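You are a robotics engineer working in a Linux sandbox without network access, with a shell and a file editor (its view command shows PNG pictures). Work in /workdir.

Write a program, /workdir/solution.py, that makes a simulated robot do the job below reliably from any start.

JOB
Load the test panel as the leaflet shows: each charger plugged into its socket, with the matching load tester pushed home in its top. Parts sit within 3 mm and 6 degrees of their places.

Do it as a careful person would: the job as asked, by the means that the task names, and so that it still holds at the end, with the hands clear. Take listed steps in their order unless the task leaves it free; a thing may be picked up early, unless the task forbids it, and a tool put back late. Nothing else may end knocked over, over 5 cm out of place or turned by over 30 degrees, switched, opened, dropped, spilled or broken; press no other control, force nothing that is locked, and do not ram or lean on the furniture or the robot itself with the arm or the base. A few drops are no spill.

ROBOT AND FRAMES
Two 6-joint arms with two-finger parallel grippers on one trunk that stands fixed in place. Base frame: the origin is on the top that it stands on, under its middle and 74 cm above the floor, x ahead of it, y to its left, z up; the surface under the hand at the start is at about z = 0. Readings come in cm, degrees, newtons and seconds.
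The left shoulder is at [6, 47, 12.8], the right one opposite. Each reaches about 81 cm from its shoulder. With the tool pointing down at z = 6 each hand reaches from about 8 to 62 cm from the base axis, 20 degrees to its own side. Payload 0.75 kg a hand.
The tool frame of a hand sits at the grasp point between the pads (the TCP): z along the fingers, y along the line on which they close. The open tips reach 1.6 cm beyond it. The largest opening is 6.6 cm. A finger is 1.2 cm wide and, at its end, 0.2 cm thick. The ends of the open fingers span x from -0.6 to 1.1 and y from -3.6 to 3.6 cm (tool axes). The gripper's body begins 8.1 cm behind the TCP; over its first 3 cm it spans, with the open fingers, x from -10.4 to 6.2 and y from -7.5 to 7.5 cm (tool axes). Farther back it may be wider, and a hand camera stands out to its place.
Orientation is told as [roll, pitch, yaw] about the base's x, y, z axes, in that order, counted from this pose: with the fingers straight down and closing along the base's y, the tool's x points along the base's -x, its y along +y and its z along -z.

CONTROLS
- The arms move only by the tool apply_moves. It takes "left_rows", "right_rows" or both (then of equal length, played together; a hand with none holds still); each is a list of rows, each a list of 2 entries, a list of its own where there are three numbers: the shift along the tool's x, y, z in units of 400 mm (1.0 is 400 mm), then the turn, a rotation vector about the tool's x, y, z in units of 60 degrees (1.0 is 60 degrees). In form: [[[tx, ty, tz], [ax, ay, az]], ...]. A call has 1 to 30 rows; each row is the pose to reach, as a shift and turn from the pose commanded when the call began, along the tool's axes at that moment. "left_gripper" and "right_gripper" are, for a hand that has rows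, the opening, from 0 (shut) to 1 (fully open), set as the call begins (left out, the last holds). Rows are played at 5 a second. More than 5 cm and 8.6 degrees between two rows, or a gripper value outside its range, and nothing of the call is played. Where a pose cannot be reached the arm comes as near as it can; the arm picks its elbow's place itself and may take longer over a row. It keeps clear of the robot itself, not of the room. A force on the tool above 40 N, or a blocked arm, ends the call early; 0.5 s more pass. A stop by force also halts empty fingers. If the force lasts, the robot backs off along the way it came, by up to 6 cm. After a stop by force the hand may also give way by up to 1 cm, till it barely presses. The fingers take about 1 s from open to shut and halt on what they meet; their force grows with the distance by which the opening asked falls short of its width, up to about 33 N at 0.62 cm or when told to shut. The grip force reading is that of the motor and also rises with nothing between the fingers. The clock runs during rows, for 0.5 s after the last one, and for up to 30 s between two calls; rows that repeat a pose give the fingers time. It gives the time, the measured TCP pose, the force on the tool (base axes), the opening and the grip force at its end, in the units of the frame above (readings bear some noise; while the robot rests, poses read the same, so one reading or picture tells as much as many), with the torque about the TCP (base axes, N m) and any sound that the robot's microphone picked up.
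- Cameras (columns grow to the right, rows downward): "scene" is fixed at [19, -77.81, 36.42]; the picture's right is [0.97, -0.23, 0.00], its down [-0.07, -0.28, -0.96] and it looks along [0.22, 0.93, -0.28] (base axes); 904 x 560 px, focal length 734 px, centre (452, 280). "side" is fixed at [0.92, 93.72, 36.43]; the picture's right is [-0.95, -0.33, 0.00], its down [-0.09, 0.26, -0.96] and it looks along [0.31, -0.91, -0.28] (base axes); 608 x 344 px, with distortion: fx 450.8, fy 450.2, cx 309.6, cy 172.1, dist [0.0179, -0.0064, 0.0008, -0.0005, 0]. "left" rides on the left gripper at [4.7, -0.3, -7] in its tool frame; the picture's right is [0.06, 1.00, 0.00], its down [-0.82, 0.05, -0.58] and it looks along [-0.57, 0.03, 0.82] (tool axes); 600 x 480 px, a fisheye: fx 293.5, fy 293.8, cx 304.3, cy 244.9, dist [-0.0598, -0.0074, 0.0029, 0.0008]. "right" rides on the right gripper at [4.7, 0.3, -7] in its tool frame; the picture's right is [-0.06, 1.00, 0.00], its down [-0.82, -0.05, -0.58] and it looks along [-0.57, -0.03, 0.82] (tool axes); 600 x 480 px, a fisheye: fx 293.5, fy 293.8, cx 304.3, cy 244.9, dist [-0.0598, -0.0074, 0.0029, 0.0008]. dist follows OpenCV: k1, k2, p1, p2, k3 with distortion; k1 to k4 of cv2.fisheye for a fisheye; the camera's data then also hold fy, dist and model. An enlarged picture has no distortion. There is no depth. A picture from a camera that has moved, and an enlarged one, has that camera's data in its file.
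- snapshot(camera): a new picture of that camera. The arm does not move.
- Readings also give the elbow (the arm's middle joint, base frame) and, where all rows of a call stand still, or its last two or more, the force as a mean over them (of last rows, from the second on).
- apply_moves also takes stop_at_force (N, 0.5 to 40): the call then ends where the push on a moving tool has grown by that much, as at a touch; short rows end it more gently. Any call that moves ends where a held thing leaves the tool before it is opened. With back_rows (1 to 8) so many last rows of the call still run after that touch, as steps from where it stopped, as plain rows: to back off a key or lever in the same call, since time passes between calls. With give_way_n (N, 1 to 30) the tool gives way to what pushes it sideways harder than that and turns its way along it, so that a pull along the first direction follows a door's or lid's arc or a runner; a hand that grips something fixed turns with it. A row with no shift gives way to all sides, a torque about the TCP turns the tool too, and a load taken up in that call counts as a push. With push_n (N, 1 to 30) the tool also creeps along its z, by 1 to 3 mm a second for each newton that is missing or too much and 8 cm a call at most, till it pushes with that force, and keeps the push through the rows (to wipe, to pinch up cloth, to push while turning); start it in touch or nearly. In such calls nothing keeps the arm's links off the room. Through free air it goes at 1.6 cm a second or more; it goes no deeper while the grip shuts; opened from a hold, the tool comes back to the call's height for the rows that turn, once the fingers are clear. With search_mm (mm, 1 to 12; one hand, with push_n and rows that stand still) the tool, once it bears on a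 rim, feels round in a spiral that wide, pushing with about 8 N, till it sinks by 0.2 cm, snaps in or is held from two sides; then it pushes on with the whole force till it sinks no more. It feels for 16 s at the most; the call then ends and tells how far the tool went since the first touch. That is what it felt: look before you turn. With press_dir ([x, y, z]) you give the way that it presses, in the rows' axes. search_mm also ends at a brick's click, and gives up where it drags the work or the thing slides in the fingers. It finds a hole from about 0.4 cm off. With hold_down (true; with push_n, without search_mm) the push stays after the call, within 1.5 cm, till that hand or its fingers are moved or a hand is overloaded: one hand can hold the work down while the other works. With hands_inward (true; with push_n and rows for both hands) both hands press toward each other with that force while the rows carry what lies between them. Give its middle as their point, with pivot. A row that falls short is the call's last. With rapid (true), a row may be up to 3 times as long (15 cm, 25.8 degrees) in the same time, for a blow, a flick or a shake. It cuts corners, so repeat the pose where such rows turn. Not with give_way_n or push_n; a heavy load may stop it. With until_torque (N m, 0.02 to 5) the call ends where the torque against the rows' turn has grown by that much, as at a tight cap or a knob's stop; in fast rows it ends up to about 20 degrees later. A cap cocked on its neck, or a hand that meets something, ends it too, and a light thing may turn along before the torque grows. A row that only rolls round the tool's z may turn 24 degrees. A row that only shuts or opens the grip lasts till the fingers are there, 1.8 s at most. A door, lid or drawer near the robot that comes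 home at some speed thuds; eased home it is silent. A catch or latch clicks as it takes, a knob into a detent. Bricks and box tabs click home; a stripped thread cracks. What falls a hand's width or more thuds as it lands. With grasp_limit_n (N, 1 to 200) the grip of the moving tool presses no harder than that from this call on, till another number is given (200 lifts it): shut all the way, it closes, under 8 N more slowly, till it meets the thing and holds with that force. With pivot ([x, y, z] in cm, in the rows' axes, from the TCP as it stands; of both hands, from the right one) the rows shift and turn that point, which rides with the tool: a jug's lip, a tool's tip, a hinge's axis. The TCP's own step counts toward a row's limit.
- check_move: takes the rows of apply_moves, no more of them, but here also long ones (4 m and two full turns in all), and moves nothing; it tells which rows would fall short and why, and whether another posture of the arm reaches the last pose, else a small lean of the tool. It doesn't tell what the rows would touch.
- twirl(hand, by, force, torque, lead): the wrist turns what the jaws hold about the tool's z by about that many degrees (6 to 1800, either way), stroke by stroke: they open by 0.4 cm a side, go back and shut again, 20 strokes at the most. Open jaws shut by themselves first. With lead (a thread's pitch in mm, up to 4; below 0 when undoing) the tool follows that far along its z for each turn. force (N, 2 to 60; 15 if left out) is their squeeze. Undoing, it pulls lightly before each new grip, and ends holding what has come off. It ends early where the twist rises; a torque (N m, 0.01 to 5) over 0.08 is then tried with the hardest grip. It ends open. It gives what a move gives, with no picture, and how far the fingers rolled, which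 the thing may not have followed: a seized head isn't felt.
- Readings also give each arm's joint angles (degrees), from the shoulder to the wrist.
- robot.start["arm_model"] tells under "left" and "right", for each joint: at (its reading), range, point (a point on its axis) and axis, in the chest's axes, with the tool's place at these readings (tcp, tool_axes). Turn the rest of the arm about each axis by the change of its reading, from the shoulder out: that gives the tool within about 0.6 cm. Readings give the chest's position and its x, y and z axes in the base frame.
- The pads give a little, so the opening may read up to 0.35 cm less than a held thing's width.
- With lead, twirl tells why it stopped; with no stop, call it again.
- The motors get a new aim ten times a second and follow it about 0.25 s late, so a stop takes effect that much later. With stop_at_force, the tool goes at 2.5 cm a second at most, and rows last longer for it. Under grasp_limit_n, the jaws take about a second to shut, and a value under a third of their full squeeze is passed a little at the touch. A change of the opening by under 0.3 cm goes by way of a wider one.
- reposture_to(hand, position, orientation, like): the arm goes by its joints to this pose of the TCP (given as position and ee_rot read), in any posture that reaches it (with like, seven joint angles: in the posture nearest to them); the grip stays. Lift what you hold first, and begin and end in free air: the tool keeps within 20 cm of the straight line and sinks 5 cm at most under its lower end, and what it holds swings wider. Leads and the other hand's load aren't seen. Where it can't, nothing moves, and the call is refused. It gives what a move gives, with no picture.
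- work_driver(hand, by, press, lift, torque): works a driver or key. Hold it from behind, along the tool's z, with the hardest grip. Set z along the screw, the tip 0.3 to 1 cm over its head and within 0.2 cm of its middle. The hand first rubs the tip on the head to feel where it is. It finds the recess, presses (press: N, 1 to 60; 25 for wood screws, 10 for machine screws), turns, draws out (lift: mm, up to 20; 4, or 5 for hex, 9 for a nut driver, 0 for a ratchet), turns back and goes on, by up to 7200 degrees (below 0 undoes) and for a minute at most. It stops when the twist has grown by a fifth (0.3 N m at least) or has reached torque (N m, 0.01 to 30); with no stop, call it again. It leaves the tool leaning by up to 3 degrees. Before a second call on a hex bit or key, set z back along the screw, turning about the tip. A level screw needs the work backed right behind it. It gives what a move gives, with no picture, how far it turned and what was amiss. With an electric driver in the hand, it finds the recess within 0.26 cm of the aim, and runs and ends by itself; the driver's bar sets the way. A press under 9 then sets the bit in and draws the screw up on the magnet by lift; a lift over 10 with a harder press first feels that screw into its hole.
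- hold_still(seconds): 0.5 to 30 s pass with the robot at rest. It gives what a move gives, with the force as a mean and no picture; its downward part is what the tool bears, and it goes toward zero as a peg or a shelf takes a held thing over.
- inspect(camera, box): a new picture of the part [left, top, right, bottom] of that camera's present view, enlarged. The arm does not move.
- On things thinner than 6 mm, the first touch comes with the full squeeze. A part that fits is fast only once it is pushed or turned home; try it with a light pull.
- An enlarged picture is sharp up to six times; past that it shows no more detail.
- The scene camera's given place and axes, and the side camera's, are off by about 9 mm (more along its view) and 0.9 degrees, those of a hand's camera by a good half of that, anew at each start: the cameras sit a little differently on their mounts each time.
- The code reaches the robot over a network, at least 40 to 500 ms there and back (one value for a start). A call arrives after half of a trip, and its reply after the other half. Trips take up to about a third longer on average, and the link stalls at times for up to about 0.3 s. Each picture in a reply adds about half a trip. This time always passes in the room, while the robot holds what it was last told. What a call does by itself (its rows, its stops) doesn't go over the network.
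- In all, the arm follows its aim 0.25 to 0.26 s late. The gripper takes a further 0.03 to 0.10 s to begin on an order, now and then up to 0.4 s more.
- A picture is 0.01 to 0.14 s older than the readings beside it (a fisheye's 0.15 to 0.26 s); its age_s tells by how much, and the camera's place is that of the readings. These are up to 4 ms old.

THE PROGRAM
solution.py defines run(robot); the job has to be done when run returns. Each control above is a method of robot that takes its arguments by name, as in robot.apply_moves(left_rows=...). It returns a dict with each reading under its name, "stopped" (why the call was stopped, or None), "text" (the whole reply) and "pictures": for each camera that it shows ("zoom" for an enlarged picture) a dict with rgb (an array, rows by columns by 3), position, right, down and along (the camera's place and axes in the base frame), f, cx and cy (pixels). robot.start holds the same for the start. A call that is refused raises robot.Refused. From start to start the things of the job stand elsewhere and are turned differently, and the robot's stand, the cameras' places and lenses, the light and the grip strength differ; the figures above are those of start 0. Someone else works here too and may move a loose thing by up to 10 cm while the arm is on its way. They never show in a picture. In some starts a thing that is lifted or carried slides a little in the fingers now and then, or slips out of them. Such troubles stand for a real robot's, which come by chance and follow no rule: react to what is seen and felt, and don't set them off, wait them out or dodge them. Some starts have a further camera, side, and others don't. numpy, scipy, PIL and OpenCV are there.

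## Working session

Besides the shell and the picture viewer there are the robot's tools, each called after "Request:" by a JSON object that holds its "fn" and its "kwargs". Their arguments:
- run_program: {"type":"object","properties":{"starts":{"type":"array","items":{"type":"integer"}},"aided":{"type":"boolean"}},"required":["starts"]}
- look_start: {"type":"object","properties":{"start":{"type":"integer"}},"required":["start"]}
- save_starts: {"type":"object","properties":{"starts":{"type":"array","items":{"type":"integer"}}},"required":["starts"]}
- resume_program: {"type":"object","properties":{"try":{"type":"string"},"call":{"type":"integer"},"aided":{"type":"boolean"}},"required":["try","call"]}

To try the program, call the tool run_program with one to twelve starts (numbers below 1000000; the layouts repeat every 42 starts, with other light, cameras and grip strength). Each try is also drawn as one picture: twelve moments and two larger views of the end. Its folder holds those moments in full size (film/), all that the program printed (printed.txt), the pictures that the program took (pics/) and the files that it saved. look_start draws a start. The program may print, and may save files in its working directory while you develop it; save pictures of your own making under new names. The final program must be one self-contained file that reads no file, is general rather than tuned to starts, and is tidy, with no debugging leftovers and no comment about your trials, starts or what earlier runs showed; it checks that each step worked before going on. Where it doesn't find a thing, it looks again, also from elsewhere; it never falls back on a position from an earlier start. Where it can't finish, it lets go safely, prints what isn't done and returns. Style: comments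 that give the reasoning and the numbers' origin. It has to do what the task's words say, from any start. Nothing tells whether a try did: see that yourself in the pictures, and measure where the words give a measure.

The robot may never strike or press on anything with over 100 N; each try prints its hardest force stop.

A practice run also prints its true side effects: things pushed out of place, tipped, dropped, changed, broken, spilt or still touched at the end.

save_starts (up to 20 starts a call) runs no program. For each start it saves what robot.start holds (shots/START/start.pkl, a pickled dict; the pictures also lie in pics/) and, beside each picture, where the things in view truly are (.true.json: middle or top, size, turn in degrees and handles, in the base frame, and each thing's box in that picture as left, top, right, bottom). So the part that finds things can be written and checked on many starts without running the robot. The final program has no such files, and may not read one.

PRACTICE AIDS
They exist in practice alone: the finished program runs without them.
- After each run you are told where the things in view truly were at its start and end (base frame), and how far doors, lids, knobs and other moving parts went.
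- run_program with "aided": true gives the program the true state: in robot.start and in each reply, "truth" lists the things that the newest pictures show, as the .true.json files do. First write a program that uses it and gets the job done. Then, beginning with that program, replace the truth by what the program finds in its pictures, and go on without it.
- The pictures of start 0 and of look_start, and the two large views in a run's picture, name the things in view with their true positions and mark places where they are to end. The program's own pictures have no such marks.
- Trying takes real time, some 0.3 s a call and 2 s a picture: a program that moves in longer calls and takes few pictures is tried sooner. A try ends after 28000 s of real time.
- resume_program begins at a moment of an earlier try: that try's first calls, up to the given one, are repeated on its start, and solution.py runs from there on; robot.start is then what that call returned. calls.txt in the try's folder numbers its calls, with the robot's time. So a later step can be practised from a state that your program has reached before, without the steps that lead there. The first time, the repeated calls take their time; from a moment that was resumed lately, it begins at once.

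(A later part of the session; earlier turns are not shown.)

View /workdir/pics/m0.png

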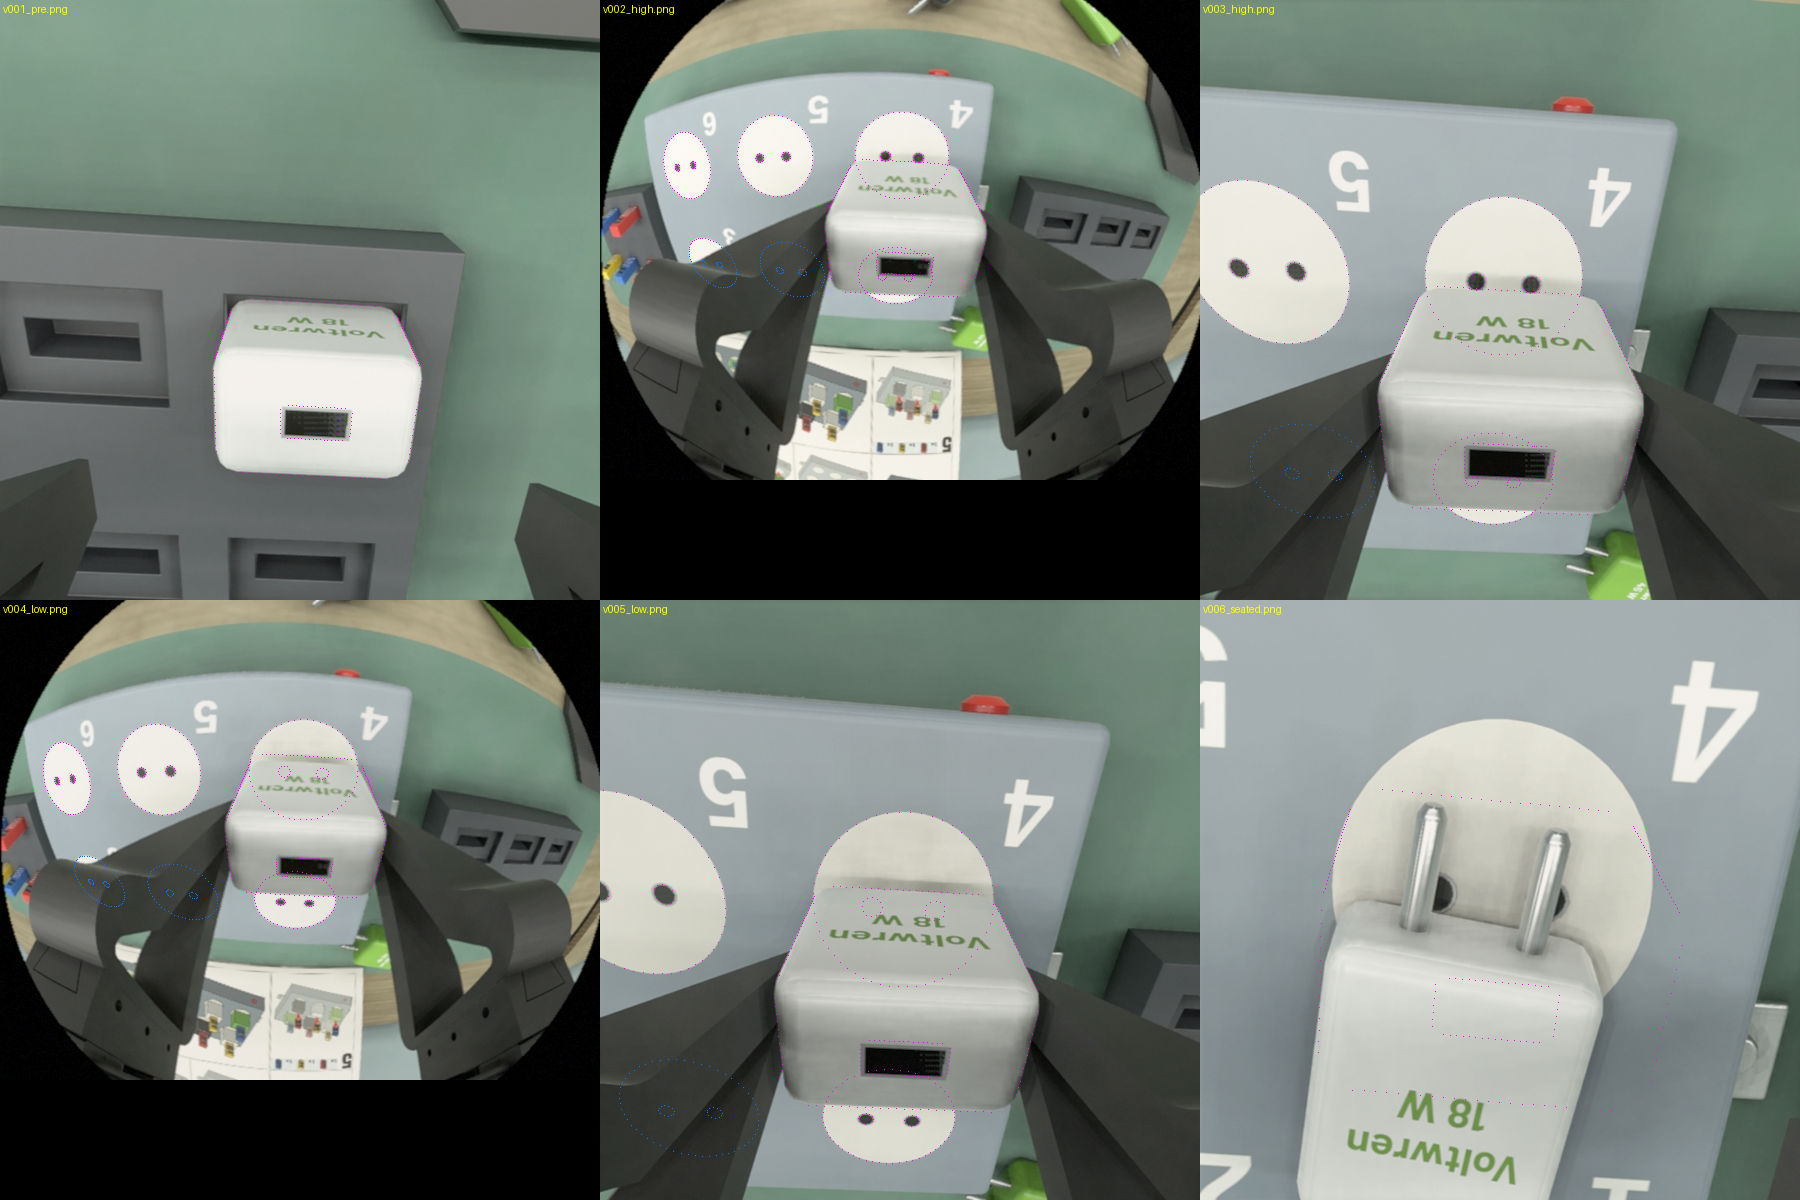

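```bash
cd /workdir; ls; ls src dev runs; wc -l src/*.py dev/*.py; cat src/10_geometry.py src/20_pictures.py
```

```text
dev
pics
runs
shots
solution.py
src
start0
survey.py
survey2.py
dev:
__pycache__
base.py
cam.py
exp.py
kin.pkl
kin.py
load.py
mont.py
t1.py
t2.py
t3.py
t4.py
t5.py
t6.py
t7.py
t8.py

runs:
002_start1
005_start1
006_start0
007_start0
008_start0
008_start14
008_start8
009_start7

src:
10_geometry.py
20_pictures.py
30_models.py
40_arms.py
  126 src/10_geometry.py
  225 src/20_pictures.py
  143 src/30_models.py
  297 src/40_arms.py
   15 dev/base.py
   38 dev/cam.py
   44 dev/exp.py
   44 dev/kin.py
   26 dev/load.py
   13 dev/mont.py
   11 dev/t1.py
   47 dev/t2.py
   16 dev/t3.py
   71 dev/t4.py
   15 dev/t5.py
   26 dev/t6.py
   33 dev/t7.py
   36 dev/t8.py
 1226 total
import itertools

import cv2
import numpy as np
from scipy.spatial import ConvexHull
from scipy.spatial.transform import Rotation

# ---------------------------------------------------------------- geometry
# Lengths are in cm and angles in degrees. A pose is a 4 x 4 matrix.

X, Y, Z = np.eye(3)
HANDS = ("left", "right")


def pose(rotation=np.eye(3), place=(0, 0, 0)):
    result = np.eye(4)
    result[:3, :3], result[:3, 3] = rotation, place
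    return result


def shift(x, y, z):
    return pose(place=(x, y, z))


def turn(vector):
    """Rotation matrix of a rotation vector."""
    x, y, z = np.radians(vector)
    angle = np.sqrt(x * x + y * y + z * z) + 1e-12
    k = np.array([[0, -z, y], [z, 0, -x], [-y, x, 0]]) / angle
    return np.eye(3) + np.sin(angle) * k + (1 - np.cos(angle)) * k @ k


def spin(axis, angle):
    return pose(turn(np.multiply(axis, angle)))


def inverse(frame):
    return pose(frame[:3, :3].T, -frame[:3, :3].T @ frame[:3, 3])


def apply(frame, points):
    return np.asarray(points, float) @ frame[:3, :3].T + frame[:3, 3]


def moved(frame, by):
    """The pose shifted along the outer axes."""
    return pose(place=by) @ frame


def from_twist(twist):
    return pose(turn(twist[3:]), twist[:3])


def to_twist(frame):
    return np.r_[frame[:3, 3], Rotation.from_matrix(frame[:3, :3]).as_rotvec(degrees=True)]


def apart(a, b):
    """Distance and angle between two poses."""
    cosine = (np.sum(a[:3, :3] * b[:3, :3]) - 1) / 2
    return norm(a[:3, 3] - b[:3, 3]), np.degrees(np.arccos(np.clip(cosine, -1, 1)))


def between(a, b, share):
    return a @ from_twist(share * to_twist(inverse(a) @ b))


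def norm(vectors):
    return np.sqrt(np.sum(np.square(vectors), axis=-1))


def unit(vectors):
    return vectors / (norm(vectors)[..., None] + 1e-12)


def angle_between(a, b):
    return np.degrees(np.arccos(np.clip(unit(a) @ unit(b), -1, 1)))


def heading(vector):
    return np.degrees(np.arctan2(vector[1], vector[0]))


def axes_from(z, y):
    """Rotation whose z is given and whose y lies as near to the given one as it can."""
    z = unit(np.asarray(z, float))
    x = unit(np.cross(y, z))
    return np.column_stack([x, np.cross(z, x), z])


def corners(low, high):
    return np.array(list(itertools.product(*zip(low, high))), float)


class Solid:
    """A convex body, kept as its corners and the planes of its faces."""

    def __init__(self, points, planes=None):
        self.points = np.asarray(points, float)
        if planes is None:
            planes = np.unique(ConvexHull(self.points).equations.round(5), axis=0)
        self.planes = planes
        self.low, self.high = self.points.min(0), self.points.max(0)

    def at(self, frame):
        return Solid(apply(frame, self.points), self.planes @ inverse(frame))

    def clearance(self, points):
        """How far each point lies outside; it errs on the low side near edges."""
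        faces = (points @ self.planes[:, :3].T + self.planes[:, 3]).max(-1)
        return np.maximum(faces, norm(np.maximum(np.maximum(self.low - points, points - self.high), 0)) - 1e-9,
                          where=faces > 0, out=faces)

    def hides(self, eye, points, margin=0.0):
        """Whether the body, grown by the margin, lies on the way from the eye to each point."""
        start = self.planes[:, :3] @ eye + self.planes[:, 3] - margin
        slope = (points - eye) @ self.planes[:, :3].T
        crossing = -start / np.where(np.abs(slope) < 1e-9, 1e-9, slope)
        enter = np.where(slope <= -1e-9, crossing, 0).max(-1)
        leave = np.where(slope > -1e-9, crossing, 1).min(-1)
        return np.maximum(enter, 0) < np.minimum(leave, 1)


def box(low, high):
    return Solid(corners(low, high))


# ---------------------------------------------------------------- pictures and model fitting

BRIGHT, DARK, ANY, BODY = range(4)  # what lies on the inner side of a model edge


class Picture:
    """A picture with its lens, its camera's pose and the solids that stand in its way."""

    def __init__(self, data, frame=None, blockers=()):
        self.rgb = data["rgb"].astype(np.float32)
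        self.size = np.array(self.rgb.shape[1::-1])
        self.focal = np.array([data["f"], data.get("fy", data["f"])])
        self.centre = np.array([data["cx"], data["cy"]]) - 0.5  # arrays count from a pixel's middle
        self.fisheye = data["dist"] if data.get("model") == "fisheye" else None
        u, _, v = np.linalg.svd(np.column_stack([data["right"], data["down"], data["along"]]))
        self.frame = pose(u @ v, data["position"]) if frame is None else frame
        self.blockers = list(blockers)

    @property
    def eye(self):
        return self.frame[:3, 3]

    def _spread(self, angle):
        return 1 + angle ** 2 * np.polyval(self.fisheye[::-1], angle ** 2)

    def project(self, points):
        local = (points - self.eye) @ self.frame[:3, :3]
        if self.fisheye is None:
            flat = local[..., :2] / np.maximum(local[..., 2:], 1e-2)
        else:
            radius = norm(local[..., :2])[..., None] + 1e-9
            angle = np.minimum(np.arctan2(radius, local[..., 2:]), 1.5)
            flat = local[..., :2] / radius * angle * self._spread(angle)
        return flat * self.focal + self.centre

    def rays(self, pixels):
        flat = (np.asarray(pixels, float) - self.centre) / self.focal
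        if self.fisheye is None:
            local = unit(np.concatenate([flat, np.ones_like(flat[..., :1])], -1))
        else:
            radius = norm(flat)[..., None] + 1e-9
            angle = radius
            for _ in range(6):
                angle = radius / self._spread(angle)
            local = np.concatenate([flat / radius * np.sin(angle), np.cos(angle)], -1)
        return local @ self.frame[:3, :3].T

    def on_level(self, pixels, height):
        rays = self.rays(pixels)
        return self.eye + rays * (height - self.eye[2]) / np.minimum(rays[..., 2:], -1e-3)

    def sample(self, pixels, image=None):
        image = self.rgb if image is None else image
        flat = pixels.reshape(-1, 2).astype(np.float32)
        grid = np.resize(flat, (len(flat) // 512 + 1, 512, 2))  # remap takes only short rows
        values = cv2.remap(image, grid, None, cv2.INTER_LINEAR, borderMode=cv2.BORDER_REPLICATE)
        return values.reshape((-1,) + image.shape[2:])[:len(flat)].reshape(pixels.shape[:-1] + image.shape[2:])

    def frames(self, pixels, border=2):
        """Whether the pixels lie in the picture; a fisheye's is a circle of about 295 px."""
        inside = np.all((pixels > border) & (pixels < self.size - 1 - border), -1)
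        return inside if self.fisheye is None else inside & (norm(pixels - self.centre) < 288 - border)

    def shows(self, points, margin=0.12, also=()):
        seen = self.frames(self.project(points))
        for solid in self.blockers + list(also):
            seen &= ~solid.hides(self.eye, points, margin)
        return seen


class Edges:
    """Points on a model's edges, each with the edge's direction, its outer side and its kind."""

    def __init__(self, eye, spacing=0.15):
        self.eye, self.spacing, self.rows = eye, spacing, [np.zeros((0, 10))]

    def add(self, points, along, outward, kind):
        rows = np.empty((len(points), 10))
        rows[:, :3], rows[:, 3:6], rows[:, 6:9], rows[:, 9] = points, along, outward, kind
        self.rows.append(rows)

    def line(self, a, b, outward, kind):
        a, b = np.asarray(a, float), np.asarray(b, float)
        count = max(2, int(norm(b - a) / self.spacing))
        self.add(a + np.outer((np.arange(count) + 0.5) / count, b - a), unit(b - a), outward, kind)

    def faces(self, middle, normal):
        return unit(self.eye - middle) @ normal > 0.2

    def circle(self, middle, radius, kind):
        """A circle that faces up."""
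        if self.faces(middle, Z):
            angles = np.linspace(0, 2 * np.pi, max(12, int(2 * np.pi * radius / self.spacing)), endpoint=False)
            outward = np.outer(np.cos(angles), X) + np.outer(np.sin(angles), Y)
            self.add(middle + radius * outward, np.cross(Z, outward), outward, kind)

    def rectangle(self, middle, half_u, half_v, kind):
        """A flat mark; it faces along u x v."""
        if self.faces(middle, unit(np.cross(half_u, half_v))):
            for side, run in ((half_u, half_v), (-half_u, half_v), (half_v, half_u), (-half_v, half_u)):
                self.line(middle + side - 0.85 * run, middle + side + 0.85 * run, unit(side), kind)

    def rod(self, middle, axis, half_length, radius, kind, quadrant=None):
        """The lines where the view grazes a round rod, or one quarter of it."""
        view = self.eye - middle
        view = view - axis * (view @ axis)
        cosine = min(radius / norm(view), 1.0)
        for side in (-1, 1):
            normal = unit(view) * cosine + side * np.cross(axis, unit(view)) * np.sqrt(1 - cosine ** 2)
            if quadrant is None or np.all(normal * quadrant >= -1e-9):
                touch = middle + radius * normal
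                self.line(touch - half_length * axis, touch + half_length * axis, normal, kind)

    def block(self, middle, half, radius, kind):
        """The outline of a box with rounded edges."""
        core = np.asarray(half) - radius
        for index, axis in enumerate(np.eye(3)):
            for signs in itertools.product((-1, 1), repeat=2):
                quadrant = np.insert(signs, index, 0)
                self.rod(middle + quadrant * core, axis, core[index], radius, kind, quadrant)

    def table(self):
        return np.concatenate(self.rows)


def tint(rgb):
    """Log colour less its mean, which shade leaves alone, and that mean."""
    logs = np.log(rgb + 12.0)
    level = logs.mean(-1)
    return logs - level[..., None], level


def edge_evidence(picture, pixels, normals, kinds, reach, likeness):
    """For each edge point, how strongly the picture shows such an edge at each offset across it."""
    step = max(0.5, reach / 16)
    offsets = np.arange(-reach - 4 * step, reach + 4.1 * step, step)
    line = pixels[:, None] + offsets[:, None] * normals[:, None]
    aside = normals[:, None, ::-1] * (1, -1) * max(1.0, step)
    colours = (picture.sample(line - aside) + picture.sample(line) + picture.sample(line + aside)) / 3
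    wide = 2 if step < 0.75 else 1
    before, after = colours[:, 4 - wide:-4 - wide], colours[:, 4 + wide:-4 + wide]
    change = (after - before) / ((after + before).mean(-1, keepdims=True) / 2 + 40)
    strength = norm(change) / np.sqrt(3)
    strength = np.where((kinds == BRIGHT)[:, None], np.maximum(-change.mean(-1), 0), strength)
    strength = np.where((kinds == DARK)[:, None], np.maximum(change.mean(-1), 0), strength)
    # Only the crests count, and they are placed between the samples by a parabola.
    left, here, right = strength[:, :-2], strength[:, 1:-1], strength[:, 2:]
    crest = (here >= left) & (here > right) & (here > 0.025)
    where = offsets[5:-5] + step * np.clip(0.5 * (left - right) / (left - 2 * here + right - 1e-9), -1, 1)
    score = np.where(crest, here / (here + 0.15), 0) * (here / (strength.max(1, keepdims=True) + 1e-6)) ** 0.5
    if likeness is not None:
        like = likeness(colours)
        gate = (0.03 + like[:, 1:-9]) * (1.15 - like[:, 9:-1])
        score = np.where((kinds == BODY)[:, None], score * gate, score)
    return where, score


class Fit:
    """A fitted pose, the share of the visible edges that the picture bears out, and the pose's spread."""

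    def __init__(self, frame, support=0.0, count=0, covariance=np.eye(6) * 1e4):
        self.frame, self.support, self.count, self.covariance = frame, support, count, covariance


def fit(pictures, model, guess, pivot, spread, reaches, prior=None):
    """Move a model till its edges lie on the pictures' edges.

    The pose may leave the prior (the guess, if none is given) by about `spread`: three shifts and
    three turns in the axes of the pose `pivot`. `reaches` are how far, in cm at the model, edges are
    sought in each round. All edges within reach pull, the nearer and stronger ones more, so that a
    shadow or a highlight beside the true edge loses as the reach shrinks.
    """
    prior = guess if prior is None else prior
    rest = inverse(pivot) @ prior
    twist = to_twist(inverse(pivot) @ guess @ inverse(rest))
    stiffness = np.diag(1 / np.square(spread))
    nudges = np.diag([0.01] * 3 + [0.05] * 3)
    result = Fit(guess)
    for reach in reaches:
        frame = pivot @ from_twist(twist) @ rest
        slopes, places, scores, widths, floors = [], [], [], [], []
        for picture in pictures:
            rows = model.edges(apply(inverse(frame), picture.eye))
            rows = rows[picture.shows(apply(frame, rows[:, :3]))]
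            if len(rows) < 3:
                continue
            points = apply(frame, rows[:, :3])
            pixels = picture.project(points)
            along = picture.project(points + 0.01 * rows[:, 3:6] @ frame[:3, :3].T) - pixels
            outward = picture.project(points + 0.01 * rows[:, 6:9] @ frame[:3, :3].T) - pixels
            normals = unit(along[:, ::-1] * (1, -1))
            normals *= np.sign(np.sum(normals * outward, 1))[:, None]
            scale = picture.focal[0] / np.median(norm(points - picture.eye))
            width = max(reach * scale, 2.5)
            where, score = edge_evidence(picture, pixels, normals, rows[:, 9], width,
                                         model.likeness(picture, frame))
            score[~picture.frames(pixels, width)] = 0
            padding = ((0, 0), (0, 48 - where.shape[1]))
            places.append(np.pad(where, padding))
            scores.append(np.pad(score, padding))
            slopes.append(np.column_stack([
                np.sum((picture.project(apply(pivot @ from_twist(twist + nudge) @ rest, rows[:, :3])) - pixels)
                       * normals, 1) / nudge.sum() for nudge in nudges]))
            widths.append(np.full(len(rows), width))
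            # Neighbouring points share the model's own error of some 0.02 cm, so each counts for less.
            floors.append(np.full(len(rows), np.hypot(1.0, 0.06 * scale)))
        if not slopes:
            return Fit(frame)
        slopes, places, scores, widths, floors = map(np.concatenate, (slopes, places, scores, widths, floors))
        change = np.zeros(6)
        for share in (0.6, 0.5, 0.4, 0.33, 0.27, 0.22):
            sigma = np.maximum(share * widths, 0.8)
            now = slopes @ change
            pull = scores * np.exp(-0.5 * ((places - now[:, None]) / sigma[:, None]) ** 2)
            total = pull.sum(1)
            target = (pull * places).sum(1) / (total + 1e-9)
            weight = total / (total + 0.12) / (floors ** 2 + sigma ** 2)
            normal = (slopes.T * weight) @ slopes + stiffness
            change = np.linalg.solve(normal, (slopes.T * weight) @ target - stiffness @ twist)
        twist = twist + change
        result = Fit(pivot @ from_twist(twist) @ rest, float(np.mean(total / (total + 0.12))), len(total),
                     np.linalg.inv(normal))
    return result
```

```bash
cd /workdir; cat src/30_models.py src/40_arms.py
```

```text
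# ---------------------------------------------------------------- the things' shapes

SOCKET_PITCH = np.array([9.0, 8.0])
DISC_RADIUS, HOLE_RADIUS, PIN_PITCH = 2.7, 0.3, 1.9
PANEL_HEIGHT = 5.0
PANEL_HALF = np.array([9.35, 12.85])
# Sockets 1 to 6 in the panel's frame, which sits in the middle of its top with x to the back row.
SOCKETS = [np.array([row / 2, column, 0]) * np.r_[SOCKET_PITCH, 0] for row in (1, -1) for column in (1, 0, -1)]


class Model:
    def likeness(self, picture, frame):
        """A function that rates colours as those of the thing's body, if it has such a colour."""
        return None


class PanelModel(Model):
    def __init__(self, fine=True):
        self.fine = fine

    def edges(self, eye):
        edges = Edges(eye, 0.3)
        for socket in SOCKETS:
            edges.circle(socket, DISC_RADIUS, BRIGHT)
            for side in (-1, 1) if self.fine else ():
                edges.circle(socket + side * PIN_PITCH / 2 * Y, HOLE_RADIUS, DARK)
        return edges.table()


class FingersModel(Model):
    """Three straight edges of each finger as its own camera sees them, in the tool's frame."""

    LINES = np.array([[[0.86, 0.20, 1.11], [1.75, 1.78, -2.51], [1, 1, 0]],
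                      [[0.65, 0.00, 1.65], [0.00, -0.02, 1.61], [0, -1, 0]],
                      [[-0.20, 0.01, 1.33], [-2.04, 0.52, -3.58], [0, -1, 0]]])

    def __init__(self, gap):
        self.gap = gap

    def edges(self, eye):
        edges = Edges(eye, 0.12)
        for mirror in ((1, 1, 1), (1, -1, 1)):
            for a, b, outward in self.LINES:
                edges.line((a + self.gap / 2 * Y) * mirror, (b + self.gap / 2 * Y) * mirror, outward * mirror, DARK)
        return edges.table()


# A finger as two convex pieces, the blade and the knuckle; y counts from the pad.
FINGER = [np.array([[0.8, 0, 1.65], [0.8, 0.15, 1.65], [-0.1, 0, 1.62], [-0.1, 0.15, 1.62],
                    [-2.7, 0.7, -5.35], [-2.7, 2.6, -5.35], [2.0, 2.25, -3.55], [2.0, 0.5, -3.55]]),
          np.array([[x, y, z] for y in (0.6, 2.75) for x, z in
                    ((2.0, -3.55), (2.65, -4.3), (2.7, -5.1), (1.9, -6.0), (1.9, -8.1), (-2.2, -8.1), (-2.7, -5.35))])]
FINGER_SOLIDS = [[Solid(piece * (1, side, 1)) for piece in FINGER] for side in (-1, 1)]


def finger_solids(tool, gap):
    return [piece.at(tool @ shift(0, side * gap / 2, 0))
            for side, pieces in zip((-1, 1), FINGER_SOLIDS) for piece in pieces]


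class PartModel(Model):
    """A charger or a tester. Its frame sits in the middle of its body and, once it is seated,
    has the panel's axes: x across its thickness, y across its width, z up."""

    def __init__(self, half, radius, stem):
        self.half, self.radius, self.stem = np.array(half), radius, stem
        self.body = box(-self.half, self.half)
        self.core = box(0.1 - self.half, self.half - 0.1)
        self.tip = -(self.half[2] + stem) * Z
        self.skin = np.array([p for p in itertools.product((-1, -0.7, -0.35, 0, 0.35, 0.7, 1), repeat=3)
                              if np.sum(np.abs(p) == 1) == 1]) * self.half

    def edges(self, eye):
        outline, marks = Edges(eye), Edges(eye, 0.08)
        outline.block(np.zeros(3), self.half, self.radius, BODY)
        self.add_marks(marks)
        rows = marks.table()
        return np.concatenate([outline.table(), rows[~self.core.hides(eye, rows[:, :3], 0.05)]])

    def likeness(self, picture, frame):
        points = self.skin[~self.core.hides(apply(inverse(frame), picture.eye), self.skin)]
        points = apply(frame, points)
        points = points[picture.shows(points)]
        if len(points) < 5:
            return None
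        colours = picture.sample(picture.project(points))
        typical = colours[PAINTS[self.colour](colours) > 0.5]
        hue, level = tint(np.median(typical if len(typical) > 4 else colours, 0))

        def rate(rgb):
            other_hue, other_level = tint(rgb)
            slack = 0.14 + 0.3 * norm(hue)
            return np.exp(-0.5 * (norm(other_hue - hue) / slack) ** 2 - 0.5 * ((other_level - level) / 0.75) ** 2)
        return rate


class ChargerModel(PartModel):
    PORT = np.array([0.37, 0.76])

    def __init__(self, colour):
        super().__init__((1.4, 2.2, 2.5), 0.4, 1.9)
        self.colour = colour

    def add_marks(self, edges):
        edges.rectangle(self.half[2] * Z, self.PORT[0] * X, self.PORT[1] * Y,
                        BRIGHT if self.colour == "black" else DARK)
        edges.spacing = 0.2
        for side in (-1, 1):
            edges.rod(self.tip + side * PIN_PITCH / 2 * Y + 0.95 * Z, Z, 0.7, 0.2, ANY)


class TesterModel(PartModel):
    PLUG = np.array([0.225, 0.6])
    LABEL = (1.2, 0.8, 0.5)

    def __init__(self, colour):
        super().__init__((0.65, 1.1, 2.45), 0.2, 1.2)
        self.colour = colour

    def add_marks(self, edges):
        height, half_width, half_height = self.LABEL
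        edges.rectangle(height * Z - self.half[0] * X, half_height * Z, half_width * Y, DARK)
        edges.block(self.tip + self.stem / 2 * Z, np.r_[self.PLUG, self.stem / 2], 0.03, ANY)


def ramp(value, low, high):
    return np.clip((value - low) / (high - low), 0, 1)


def lead(rgb, a, b):
    """By how much colour channel a exceeds channel b, as a log ratio."""
    return np.log((rgb[..., a] + 12.0) / (rgb[..., b] + 12.0))


PAINTS = {
    "green": lambda c: np.minimum(ramp(lead(c, 1, 2), 0.35, 0.65), ramp(lead(c, 1, 0), 0.1, 0.25)),
    "white": lambda c: np.minimum(ramp(norm(tint(c)[0]), 0.24, 0.14), ramp(c.mean(-1), 90, 140)),
    "black": lambda c: np.minimum(ramp(norm(tint(c)[0]), 0.24, 0.14), ramp(c.mean(-1), 75, 50)),
    "red": lambda c: ramp(lead(c, 0, 1), 0.4, 0.7),
    "yellow": lambda c: np.minimum(ramp(lead(c, 1, 2), 0.5, 0.8), ramp(lead(c, 0, 1), -0.15, -0.02)),
    "blue": lambda c: np.minimum(ramp(lead(c, 2, 0), 0.45, 0.75), ramp(lead(c, 2, 1), 0.15, 0.3)),
}

# ---------------------------------------------------------------- the arms

# Link lengths as robot.start["arm_model"] gives them: the elbow lies 30 cm up and 6 cm forward of
# the shoulder, the forearm is 30 cm long, and the three wrist axes meet 20 cm behind the TCP.
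UPPER_ARM, FOREARM, WRIST = np.array([6.0, 0, 30.0]), 30.0, 20.0
HAND_DOWN = np.diag([-1.0, 1.0, -1.0])
FLANGE = turn(-90 * Y) @ HAND_DOWN
# The joints' ranges less a reserve for sag. The elbow stays bent and the wrist bent one way, which
# keeps the arm off its singular postures and gives each pose exactly one set of joint angles.
JOINT_LOW = np.array([-150, -95, 24, -165, 14, -168])
JOINT_HIGH = np.array([150, 66, 168, 165, 121, 168])
OPEN = 6.6

# The gripper behind the fingers, measured in side views: rail, hand camera, the unused camera
# housing on the other side, motor and wrist.
HAND_SOLIDS = [box((-2.7, -7.5, -10.8), (2.7, 7.5, -8.1)),
               box((2.7, -1.3, -9.9), (6.3, 1.3, -6.9)),
               Solid([(x, y, z) for y in (-2.6, 2.6) for x, z in
                      ((-10.5, -10.4), (-11.9, -12.9), (-7.6, -14.8), (-3.5, -14.0), (-3.5, -12.0))]),
               box((-4.0, -2.6, -14.5), (2.4, 2.6, -9.3)),
               box((-3.3, -3.3, -22.5), (3.3, 3.3, -14.5))]


def surface_points(solid, spacing):
    """Points spread over a solid's surface."""
    points = []
    for a, b, c in solid.points[ConvexHull(solid.points).simplices]:
        count = int(max(norm(a - b), norm(b - c), norm(c - a)) / spacing * 2) + 1
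        points += [a + (b - a) * i / count + (c - a) * j / count
                   for i in range(count + 1) for j in range(count + 1 - i)]
    points = np.array(points)
    _, first = np.unique(np.floor(points / spacing), axis=0, return_index=True)
    return np.unique(np.concatenate([solid.points, points[first]]), axis=0)


HAND_POINTS = np.concatenate([surface_points(solid, size) for solid, size in zip(HAND_SOLIDS, (1.5, 1.3, 1.5, 2.5, 2.5))])
FINGER_POINTS = np.concatenate([surface_points(solid, size) for solid, size in zip(FINGER_SOLIDS[1], (0.8, 1.4))])


def finger_points(gap):
    points = FINGER_POINTS + gap / 2 * Y
    return np.concatenate([points, points * (1, -1, 1)])


def gripper_points(gap):
    return np.concatenate([finger_points(gap), HAND_POINTS])


def gripper_solids(tool, gap):
    return finger_solids(tool, gap) + [solid.at(tool) for solid in HAND_SOLIDS]


def bar(a, b, radius):
    frame = pose(axes_from(b - a, (0.3, 0.9, 0.1)), a)
    return box((-radius, -radius, -radius), (radius, radius, norm(b - a) + radius)).at(frame)


class Chain:
    """Closed-form kinematics of one arm."""

    def __init__(self, start, hand):
        model = start["arm_model"][hand]
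        self.shoulder = np.add(model["point"][1], start["chest position"])
        self.sense = np.sign(model["axis"][0][2])  # the arms' turning joints are mirrored

    def links(self, joints):
        """The elbow's place, the wrist's place and the tool's pose."""
        q = joints
        axes = turn(self.sense * q[0] * Z) @ turn(q[1] * Y)
        elbow = self.shoulder + axes @ UPPER_ARM
        axes = axes @ turn((q[2] - 90) * Y)
        wrist = elbow + FOREARM * axes[:, 0]
        axes = axes @ turn(self.sense * q[3] * X) @ turn(q[4] * Y) @ turn(self.sense * q[5] * X) @ FLANGE
        return elbow, wrist, pose(axes, wrist + WRIST * axes[:, 2])

    def forward(self, joints):
        return self.links(joints)[2]

    def solve(self, tools):
        """Joint angles for a pose or a stack of poses; beyond its reach the arm is taken as straight."""
        wrist = tools[..., :3, 3] - WRIST * tools[..., :3, 2] - self.shoulder
        upper, crook, span = norm(UPPER_ARM), np.arctan2(UPPER_ARM[0], UPPER_ARM[2]), norm(wrist)
        swing = np.arctan2(wrist[..., 1], wrist[..., 0])
        at_shoulder = np.arccos(np.clip((upper ** 2 + span ** 2 - FOREARM ** 2) / (2 * upper * span), -1, 1))
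        at_elbow = np.arccos(np.clip((upper ** 2 + FOREARM ** 2 - span ** 2) / (2 * upper * FOREARM), -1, 1))
        lean = np.arctan2(norm(wrist[..., :2]), wrist[..., 2]) - at_shoulder - crook
        bend = np.pi - at_elbow + crook
        dip = lean + bend - np.pi / 2
        ahead = np.stack([np.cos(swing) * np.cos(dip), np.sin(swing) * np.cos(dip), -np.sin(dip)], -1)
        side = np.stack([-np.sin(swing), np.cos(swing), 0 * swing], -1)
        m = np.stack([ahead, side, np.cross(ahead, side)], -2) @ tools[..., :3, :3] @ FLANGE.T
        return np.degrees(np.stack([self.sense * swing, lean, bend,
                                    self.sense * np.arctan2(m[..., 1, 0], -m[..., 2, 0]),
                                    np.arccos(np.clip(m[..., 0, 0], -1, 1)),
                                    self.sense * np.arctan2(m[..., 0, 1], m[..., 0, 2])], -1))


class Calibration:
    """A Kalman filter for what is off at this start.

    The arms' true poses differ from their readings by a steady offset in each joint, and each hand
    camera sits a little off its mount. Every picture of the panel tells about both, and about the
    panel's place; a handful from different postures bring the model to about 1 mm.
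    """

    PANEL = np.arange(24, 28)

    def __init__(self):
        self.values = np.zeros(28)
        one_arm = [1.0, 1.0, 1.0, 3.0, 2.5, 2.5] + [0.5] * 3 + [0.5] * 3
        self.covariance = np.diag(np.square(2 * one_arm + [30, 30, 0.15, 10]))

    @staticmethod
    def slots(hand):
        return np.arange(12) + 12 * HANDS.index(hand)

    def offsets(self, hand):
        return self.values[self.slots(hand)[:6]]

    def mount(self, hand):
        return from_twist(self.values[self.slots(hand)[6:]])

    def panel(self):
        x, y, z, yaw = self.values[self.PANEL]
        return pose(turn(yaw * Z), (x, y, PANEL_HEIGHT + z))

    def update(self, miss, slots, noise, gate=np.inf):
        """Take in one measurement; miss() gives its disagreement with the present values."""
        before = self.values.copy()
        for _ in range(2):
            error = miss()
            slope = np.zeros((len(error), len(before)))
            for slot in slots:
                self.values[slot] += 0.01
                slope[:, slot] = (miss() - error) / 0.01
                self.values[slot] -= 0.01
            surprise = slope @ (self.values - before) - error
            weight = np.linalg.inv(slope @ self.covariance @ slope.T + noise)
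            gain = self.covariance @ slope.T @ weight
            self.values = before + gain @ surprise
        if surprise @ weight @ surprise > gate:
            self.values = before
            return False
        self.covariance = self.covariance - gain @ slope @ self.covariance
        return True


class Arm:
    """One arm. Its callers speak of true poses; it turns them into rows and works off the sag."""

    def __init__(self, robot, hand, calibration, senses):
        self.robot, self.hand, self.calibration, self.senses = robot, hand, calibration, senses
        self.chain = Chain(robot.start, hand)
        self.aim = self.read_pose()  # the pose last commanded, in the readings' frame
        self.nominal_eye = inverse(self.aim) @ Picture(robot.start["pictures"][hand]).frame
        self.part, self.hold = None, None  # what it holds, and that thing's pose in the tool's frame

    def reading(self, name):
        return self.senses[f"{self.hand}_{name}"]

    def read_pose(self):
        angles = Rotation.from_euler("xyz", self.reading("ee_rot"), degrees=True)
        return pose(angles.as_matrix() @ HAND_DOWN, self.reading("position"))

    @property
    def gap(self):
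        return self.reading("finger_gap")

    @property
    def eye(self):
        return self.nominal_eye @ self.calibration.mount(self.hand)

    def true_joints(self, read_pose):
        return self.chain.solve(read_pose) + self.calibration.offsets(self.hand)

    @property
    def joints(self):
        return self.true_joints(self.read_pose())

    @property
    def tool(self):
        return self.chain.forward(self.joints)

    def reserve(self, joints):
        """How far the true joint angles keep from their limits."""
        read = joints - self.calibration.offsets(self.hand)
        return np.minimum(read - JOINT_LOW, JOINT_HIGH - read).min(-1)

    def solids(self, joints=None, gap=None):
        elbow, wrist, tool = self.chain.links(self.joints if joints is None else joints)
        return gripper_solids(tool, self.gap if gap is None else gap) + [
            bar(self.chain.shoulder, elbow, 3.5), bar(elbow, wrist, 3.2)]

    def play(self, aims, **options):
        """Send commanded poses as rows. Returns why the robot stopped early, if it did."""
        for first in range(0, len(aims), 30):
            batch = aims[first:first + 30]
            twists = [to_twist(inverse(self.aim) @ aim) for aim in batch]
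            rows = [[(twist[:3] / 40).tolist(), (twist[3:] / 60).tolist()] for twist in twists]
            self.senses.update(self.robot.apply_moves(**{f"{self.hand}_rows": rows}, **options))
            self.aim = batch[-1]
            if self.senses["stopped"] or "push_n" in options or apart(self.aim, self.read_pose())[0] > 4:
                self.aim = self.read_pose()  # the robot has chosen a new aim near where it is
            if self.senses["stopped"]:
                return self.senses["stopped"]
        return None

    def follow(self, route, step=3.5, rest=0, **options):
        """Go through a list of true joint angles, commanding each with the lag that is seen now."""
        lag = self.chain.solve(self.aim) - self.joints
        aims, last = [], self.joints
        for joints in route:
            count = int(np.abs(joints - last).max() / 8) + 1
            while True:
                leg = [self.chain.forward(last + (joints - last) * (i + 1) / count + lag) for i in range(count)]
                gaps = np.array([apart(a, b) for a, b in zip((aims[-1:] or [self.aim]) + leg, leg)])
                excess = (gaps / (step, min(8.0, 4 * step))).max()
                if excess <= 1:
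                    break
                count = int(count * excess) + 1
            aims, last = aims + leg, joints
        return self.play(aims + aims[-1:] * rest, **options)

    def slide(self, target, step=1.0, rest=0, **options):
        """Move the TCP in a straight line."""
        start = self.tool
        count = int(apart(start, target)[0] / step) + 1
        line = np.array([between(start, target, (i + 1) / count) for i in range(count)])
        return self.follow(self.chain.solve(line), step * 1.1, rest, **options)

    def settle(self, target, within=0.1, tries=5):
        """Correct what friction and sag leave over. Tells whether the tool got there."""
        for _ in range(tries):
            distance, angle = apart(self.tool, target)
            if distance < within and angle < 0.3 + 2 * within:
                return True
            if self.slide(target, 0.7, rest=1):
                return False
        return apart(self.tool, target)[0] < 3 * within

    def grip(self, gap, **options):
        self.play([self.aim] * 2, **{f"{self.hand}_gripper": min(gap / OPEN, 1.0)}, **options)

    def wait(self, seconds):
        self.senses.update(self.robot.hold_still(seconds=seconds))

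    def look(self, at=None, width=None):
        """A picture from this hand: the whole view, or so many cm of it round a point."""
        if at is None:
            data = self.robot.snapshot(camera=self.hand)["pictures"][self.hand]
        else:
            view = Picture(self.robot.start["pictures"][self.hand], self.tool @ self.eye)
            half = np.clip(view.focal[0] * np.arctan(width / 2 / norm(at - view.eye)), 45, 200)
            middle = np.clip(view.project(at), half + 20, view.size - half - 20)
            data = self.robot.inspect(camera=self.hand, box=[int(v) for v in np.r_[middle - half, middle + half]])
            data = data["pictures"]["zoom"]
        return self.picture(data)

    def picture(self, data):
        picture = Picture(data)
        picture.read_tool = picture.frame @ inverse(self.nominal_eye)
        picture.arm, picture.gap = self, self.gap
        self.place(picture)
        return picture

    def place(self, picture):
        """Give a picture the camera pose that the calibration now implies."""
        picture.tool = self.chain.forward(self.true_joints(picture.read_tool))
        picture.frame = picture.tool @ self.eye
        picture.blockers = finger_solids(picture.tool, picture.gap)

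    def find_mount(self, picture):
        """Calibrate the camera on its mount by where it sees its own fingers."""
        tool, camera, blockers = picture.tool, picture.frame, picture.blockers
        picture.blockers = []
        found = max((fit([picture], FingersModel(picture.gap), tool @ shift(dx, dy, 0), camera,
                         [1, 1, 1, 2, 2, 2], [0.6, 0.3, 0.15, 0.08], prior=tool)
                     for dx in (-0.8, 0, 0.8) for dy in (-0.6, 0, 0.6)), key=lambda result: result.support)
        picture.blockers = blockers
        seen = inverse(found.frame) @ camera
        if found.support > 0.5:
            self.calibration.update(lambda: to_twist(inverse(self.eye) @ seen), self.calibration.slots(self.hand)[6:],
                                    found.covariance + np.diag([0.03 ** 2] * 3 + [0.1 ** 2] * 3))
        self.place(picture)
        return found.support > 0.5

    def learn(self, picture, panel_fit, pivot):
        """Calibrate by a picture in which the panel was fitted about the given pivot."""
        seen, pivot = (inverse(picture.frame) @ frame for frame in (panel_fit.frame, pivot))

        def miss():
            camera = self.chain.forward(self.true_joints(picture.read_tool)) @ self.eye
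            return to_twist(inverse(pivot) @ inverse(camera) @ self.calibration.panel() @ inverse(seen) @ pivot)
        # What the model leaves unexplained is about 0.07 cm and 0.15 degrees.
        noise = 2 * panel_fit.covariance + np.diag([0.08 ** 2] * 3 + [0.17 ** 2] * 3)
        return self.calibration.update(miss, np.r_[self.calibration.slots(self.hand), Calibration.PANEL], noise, 60)
```

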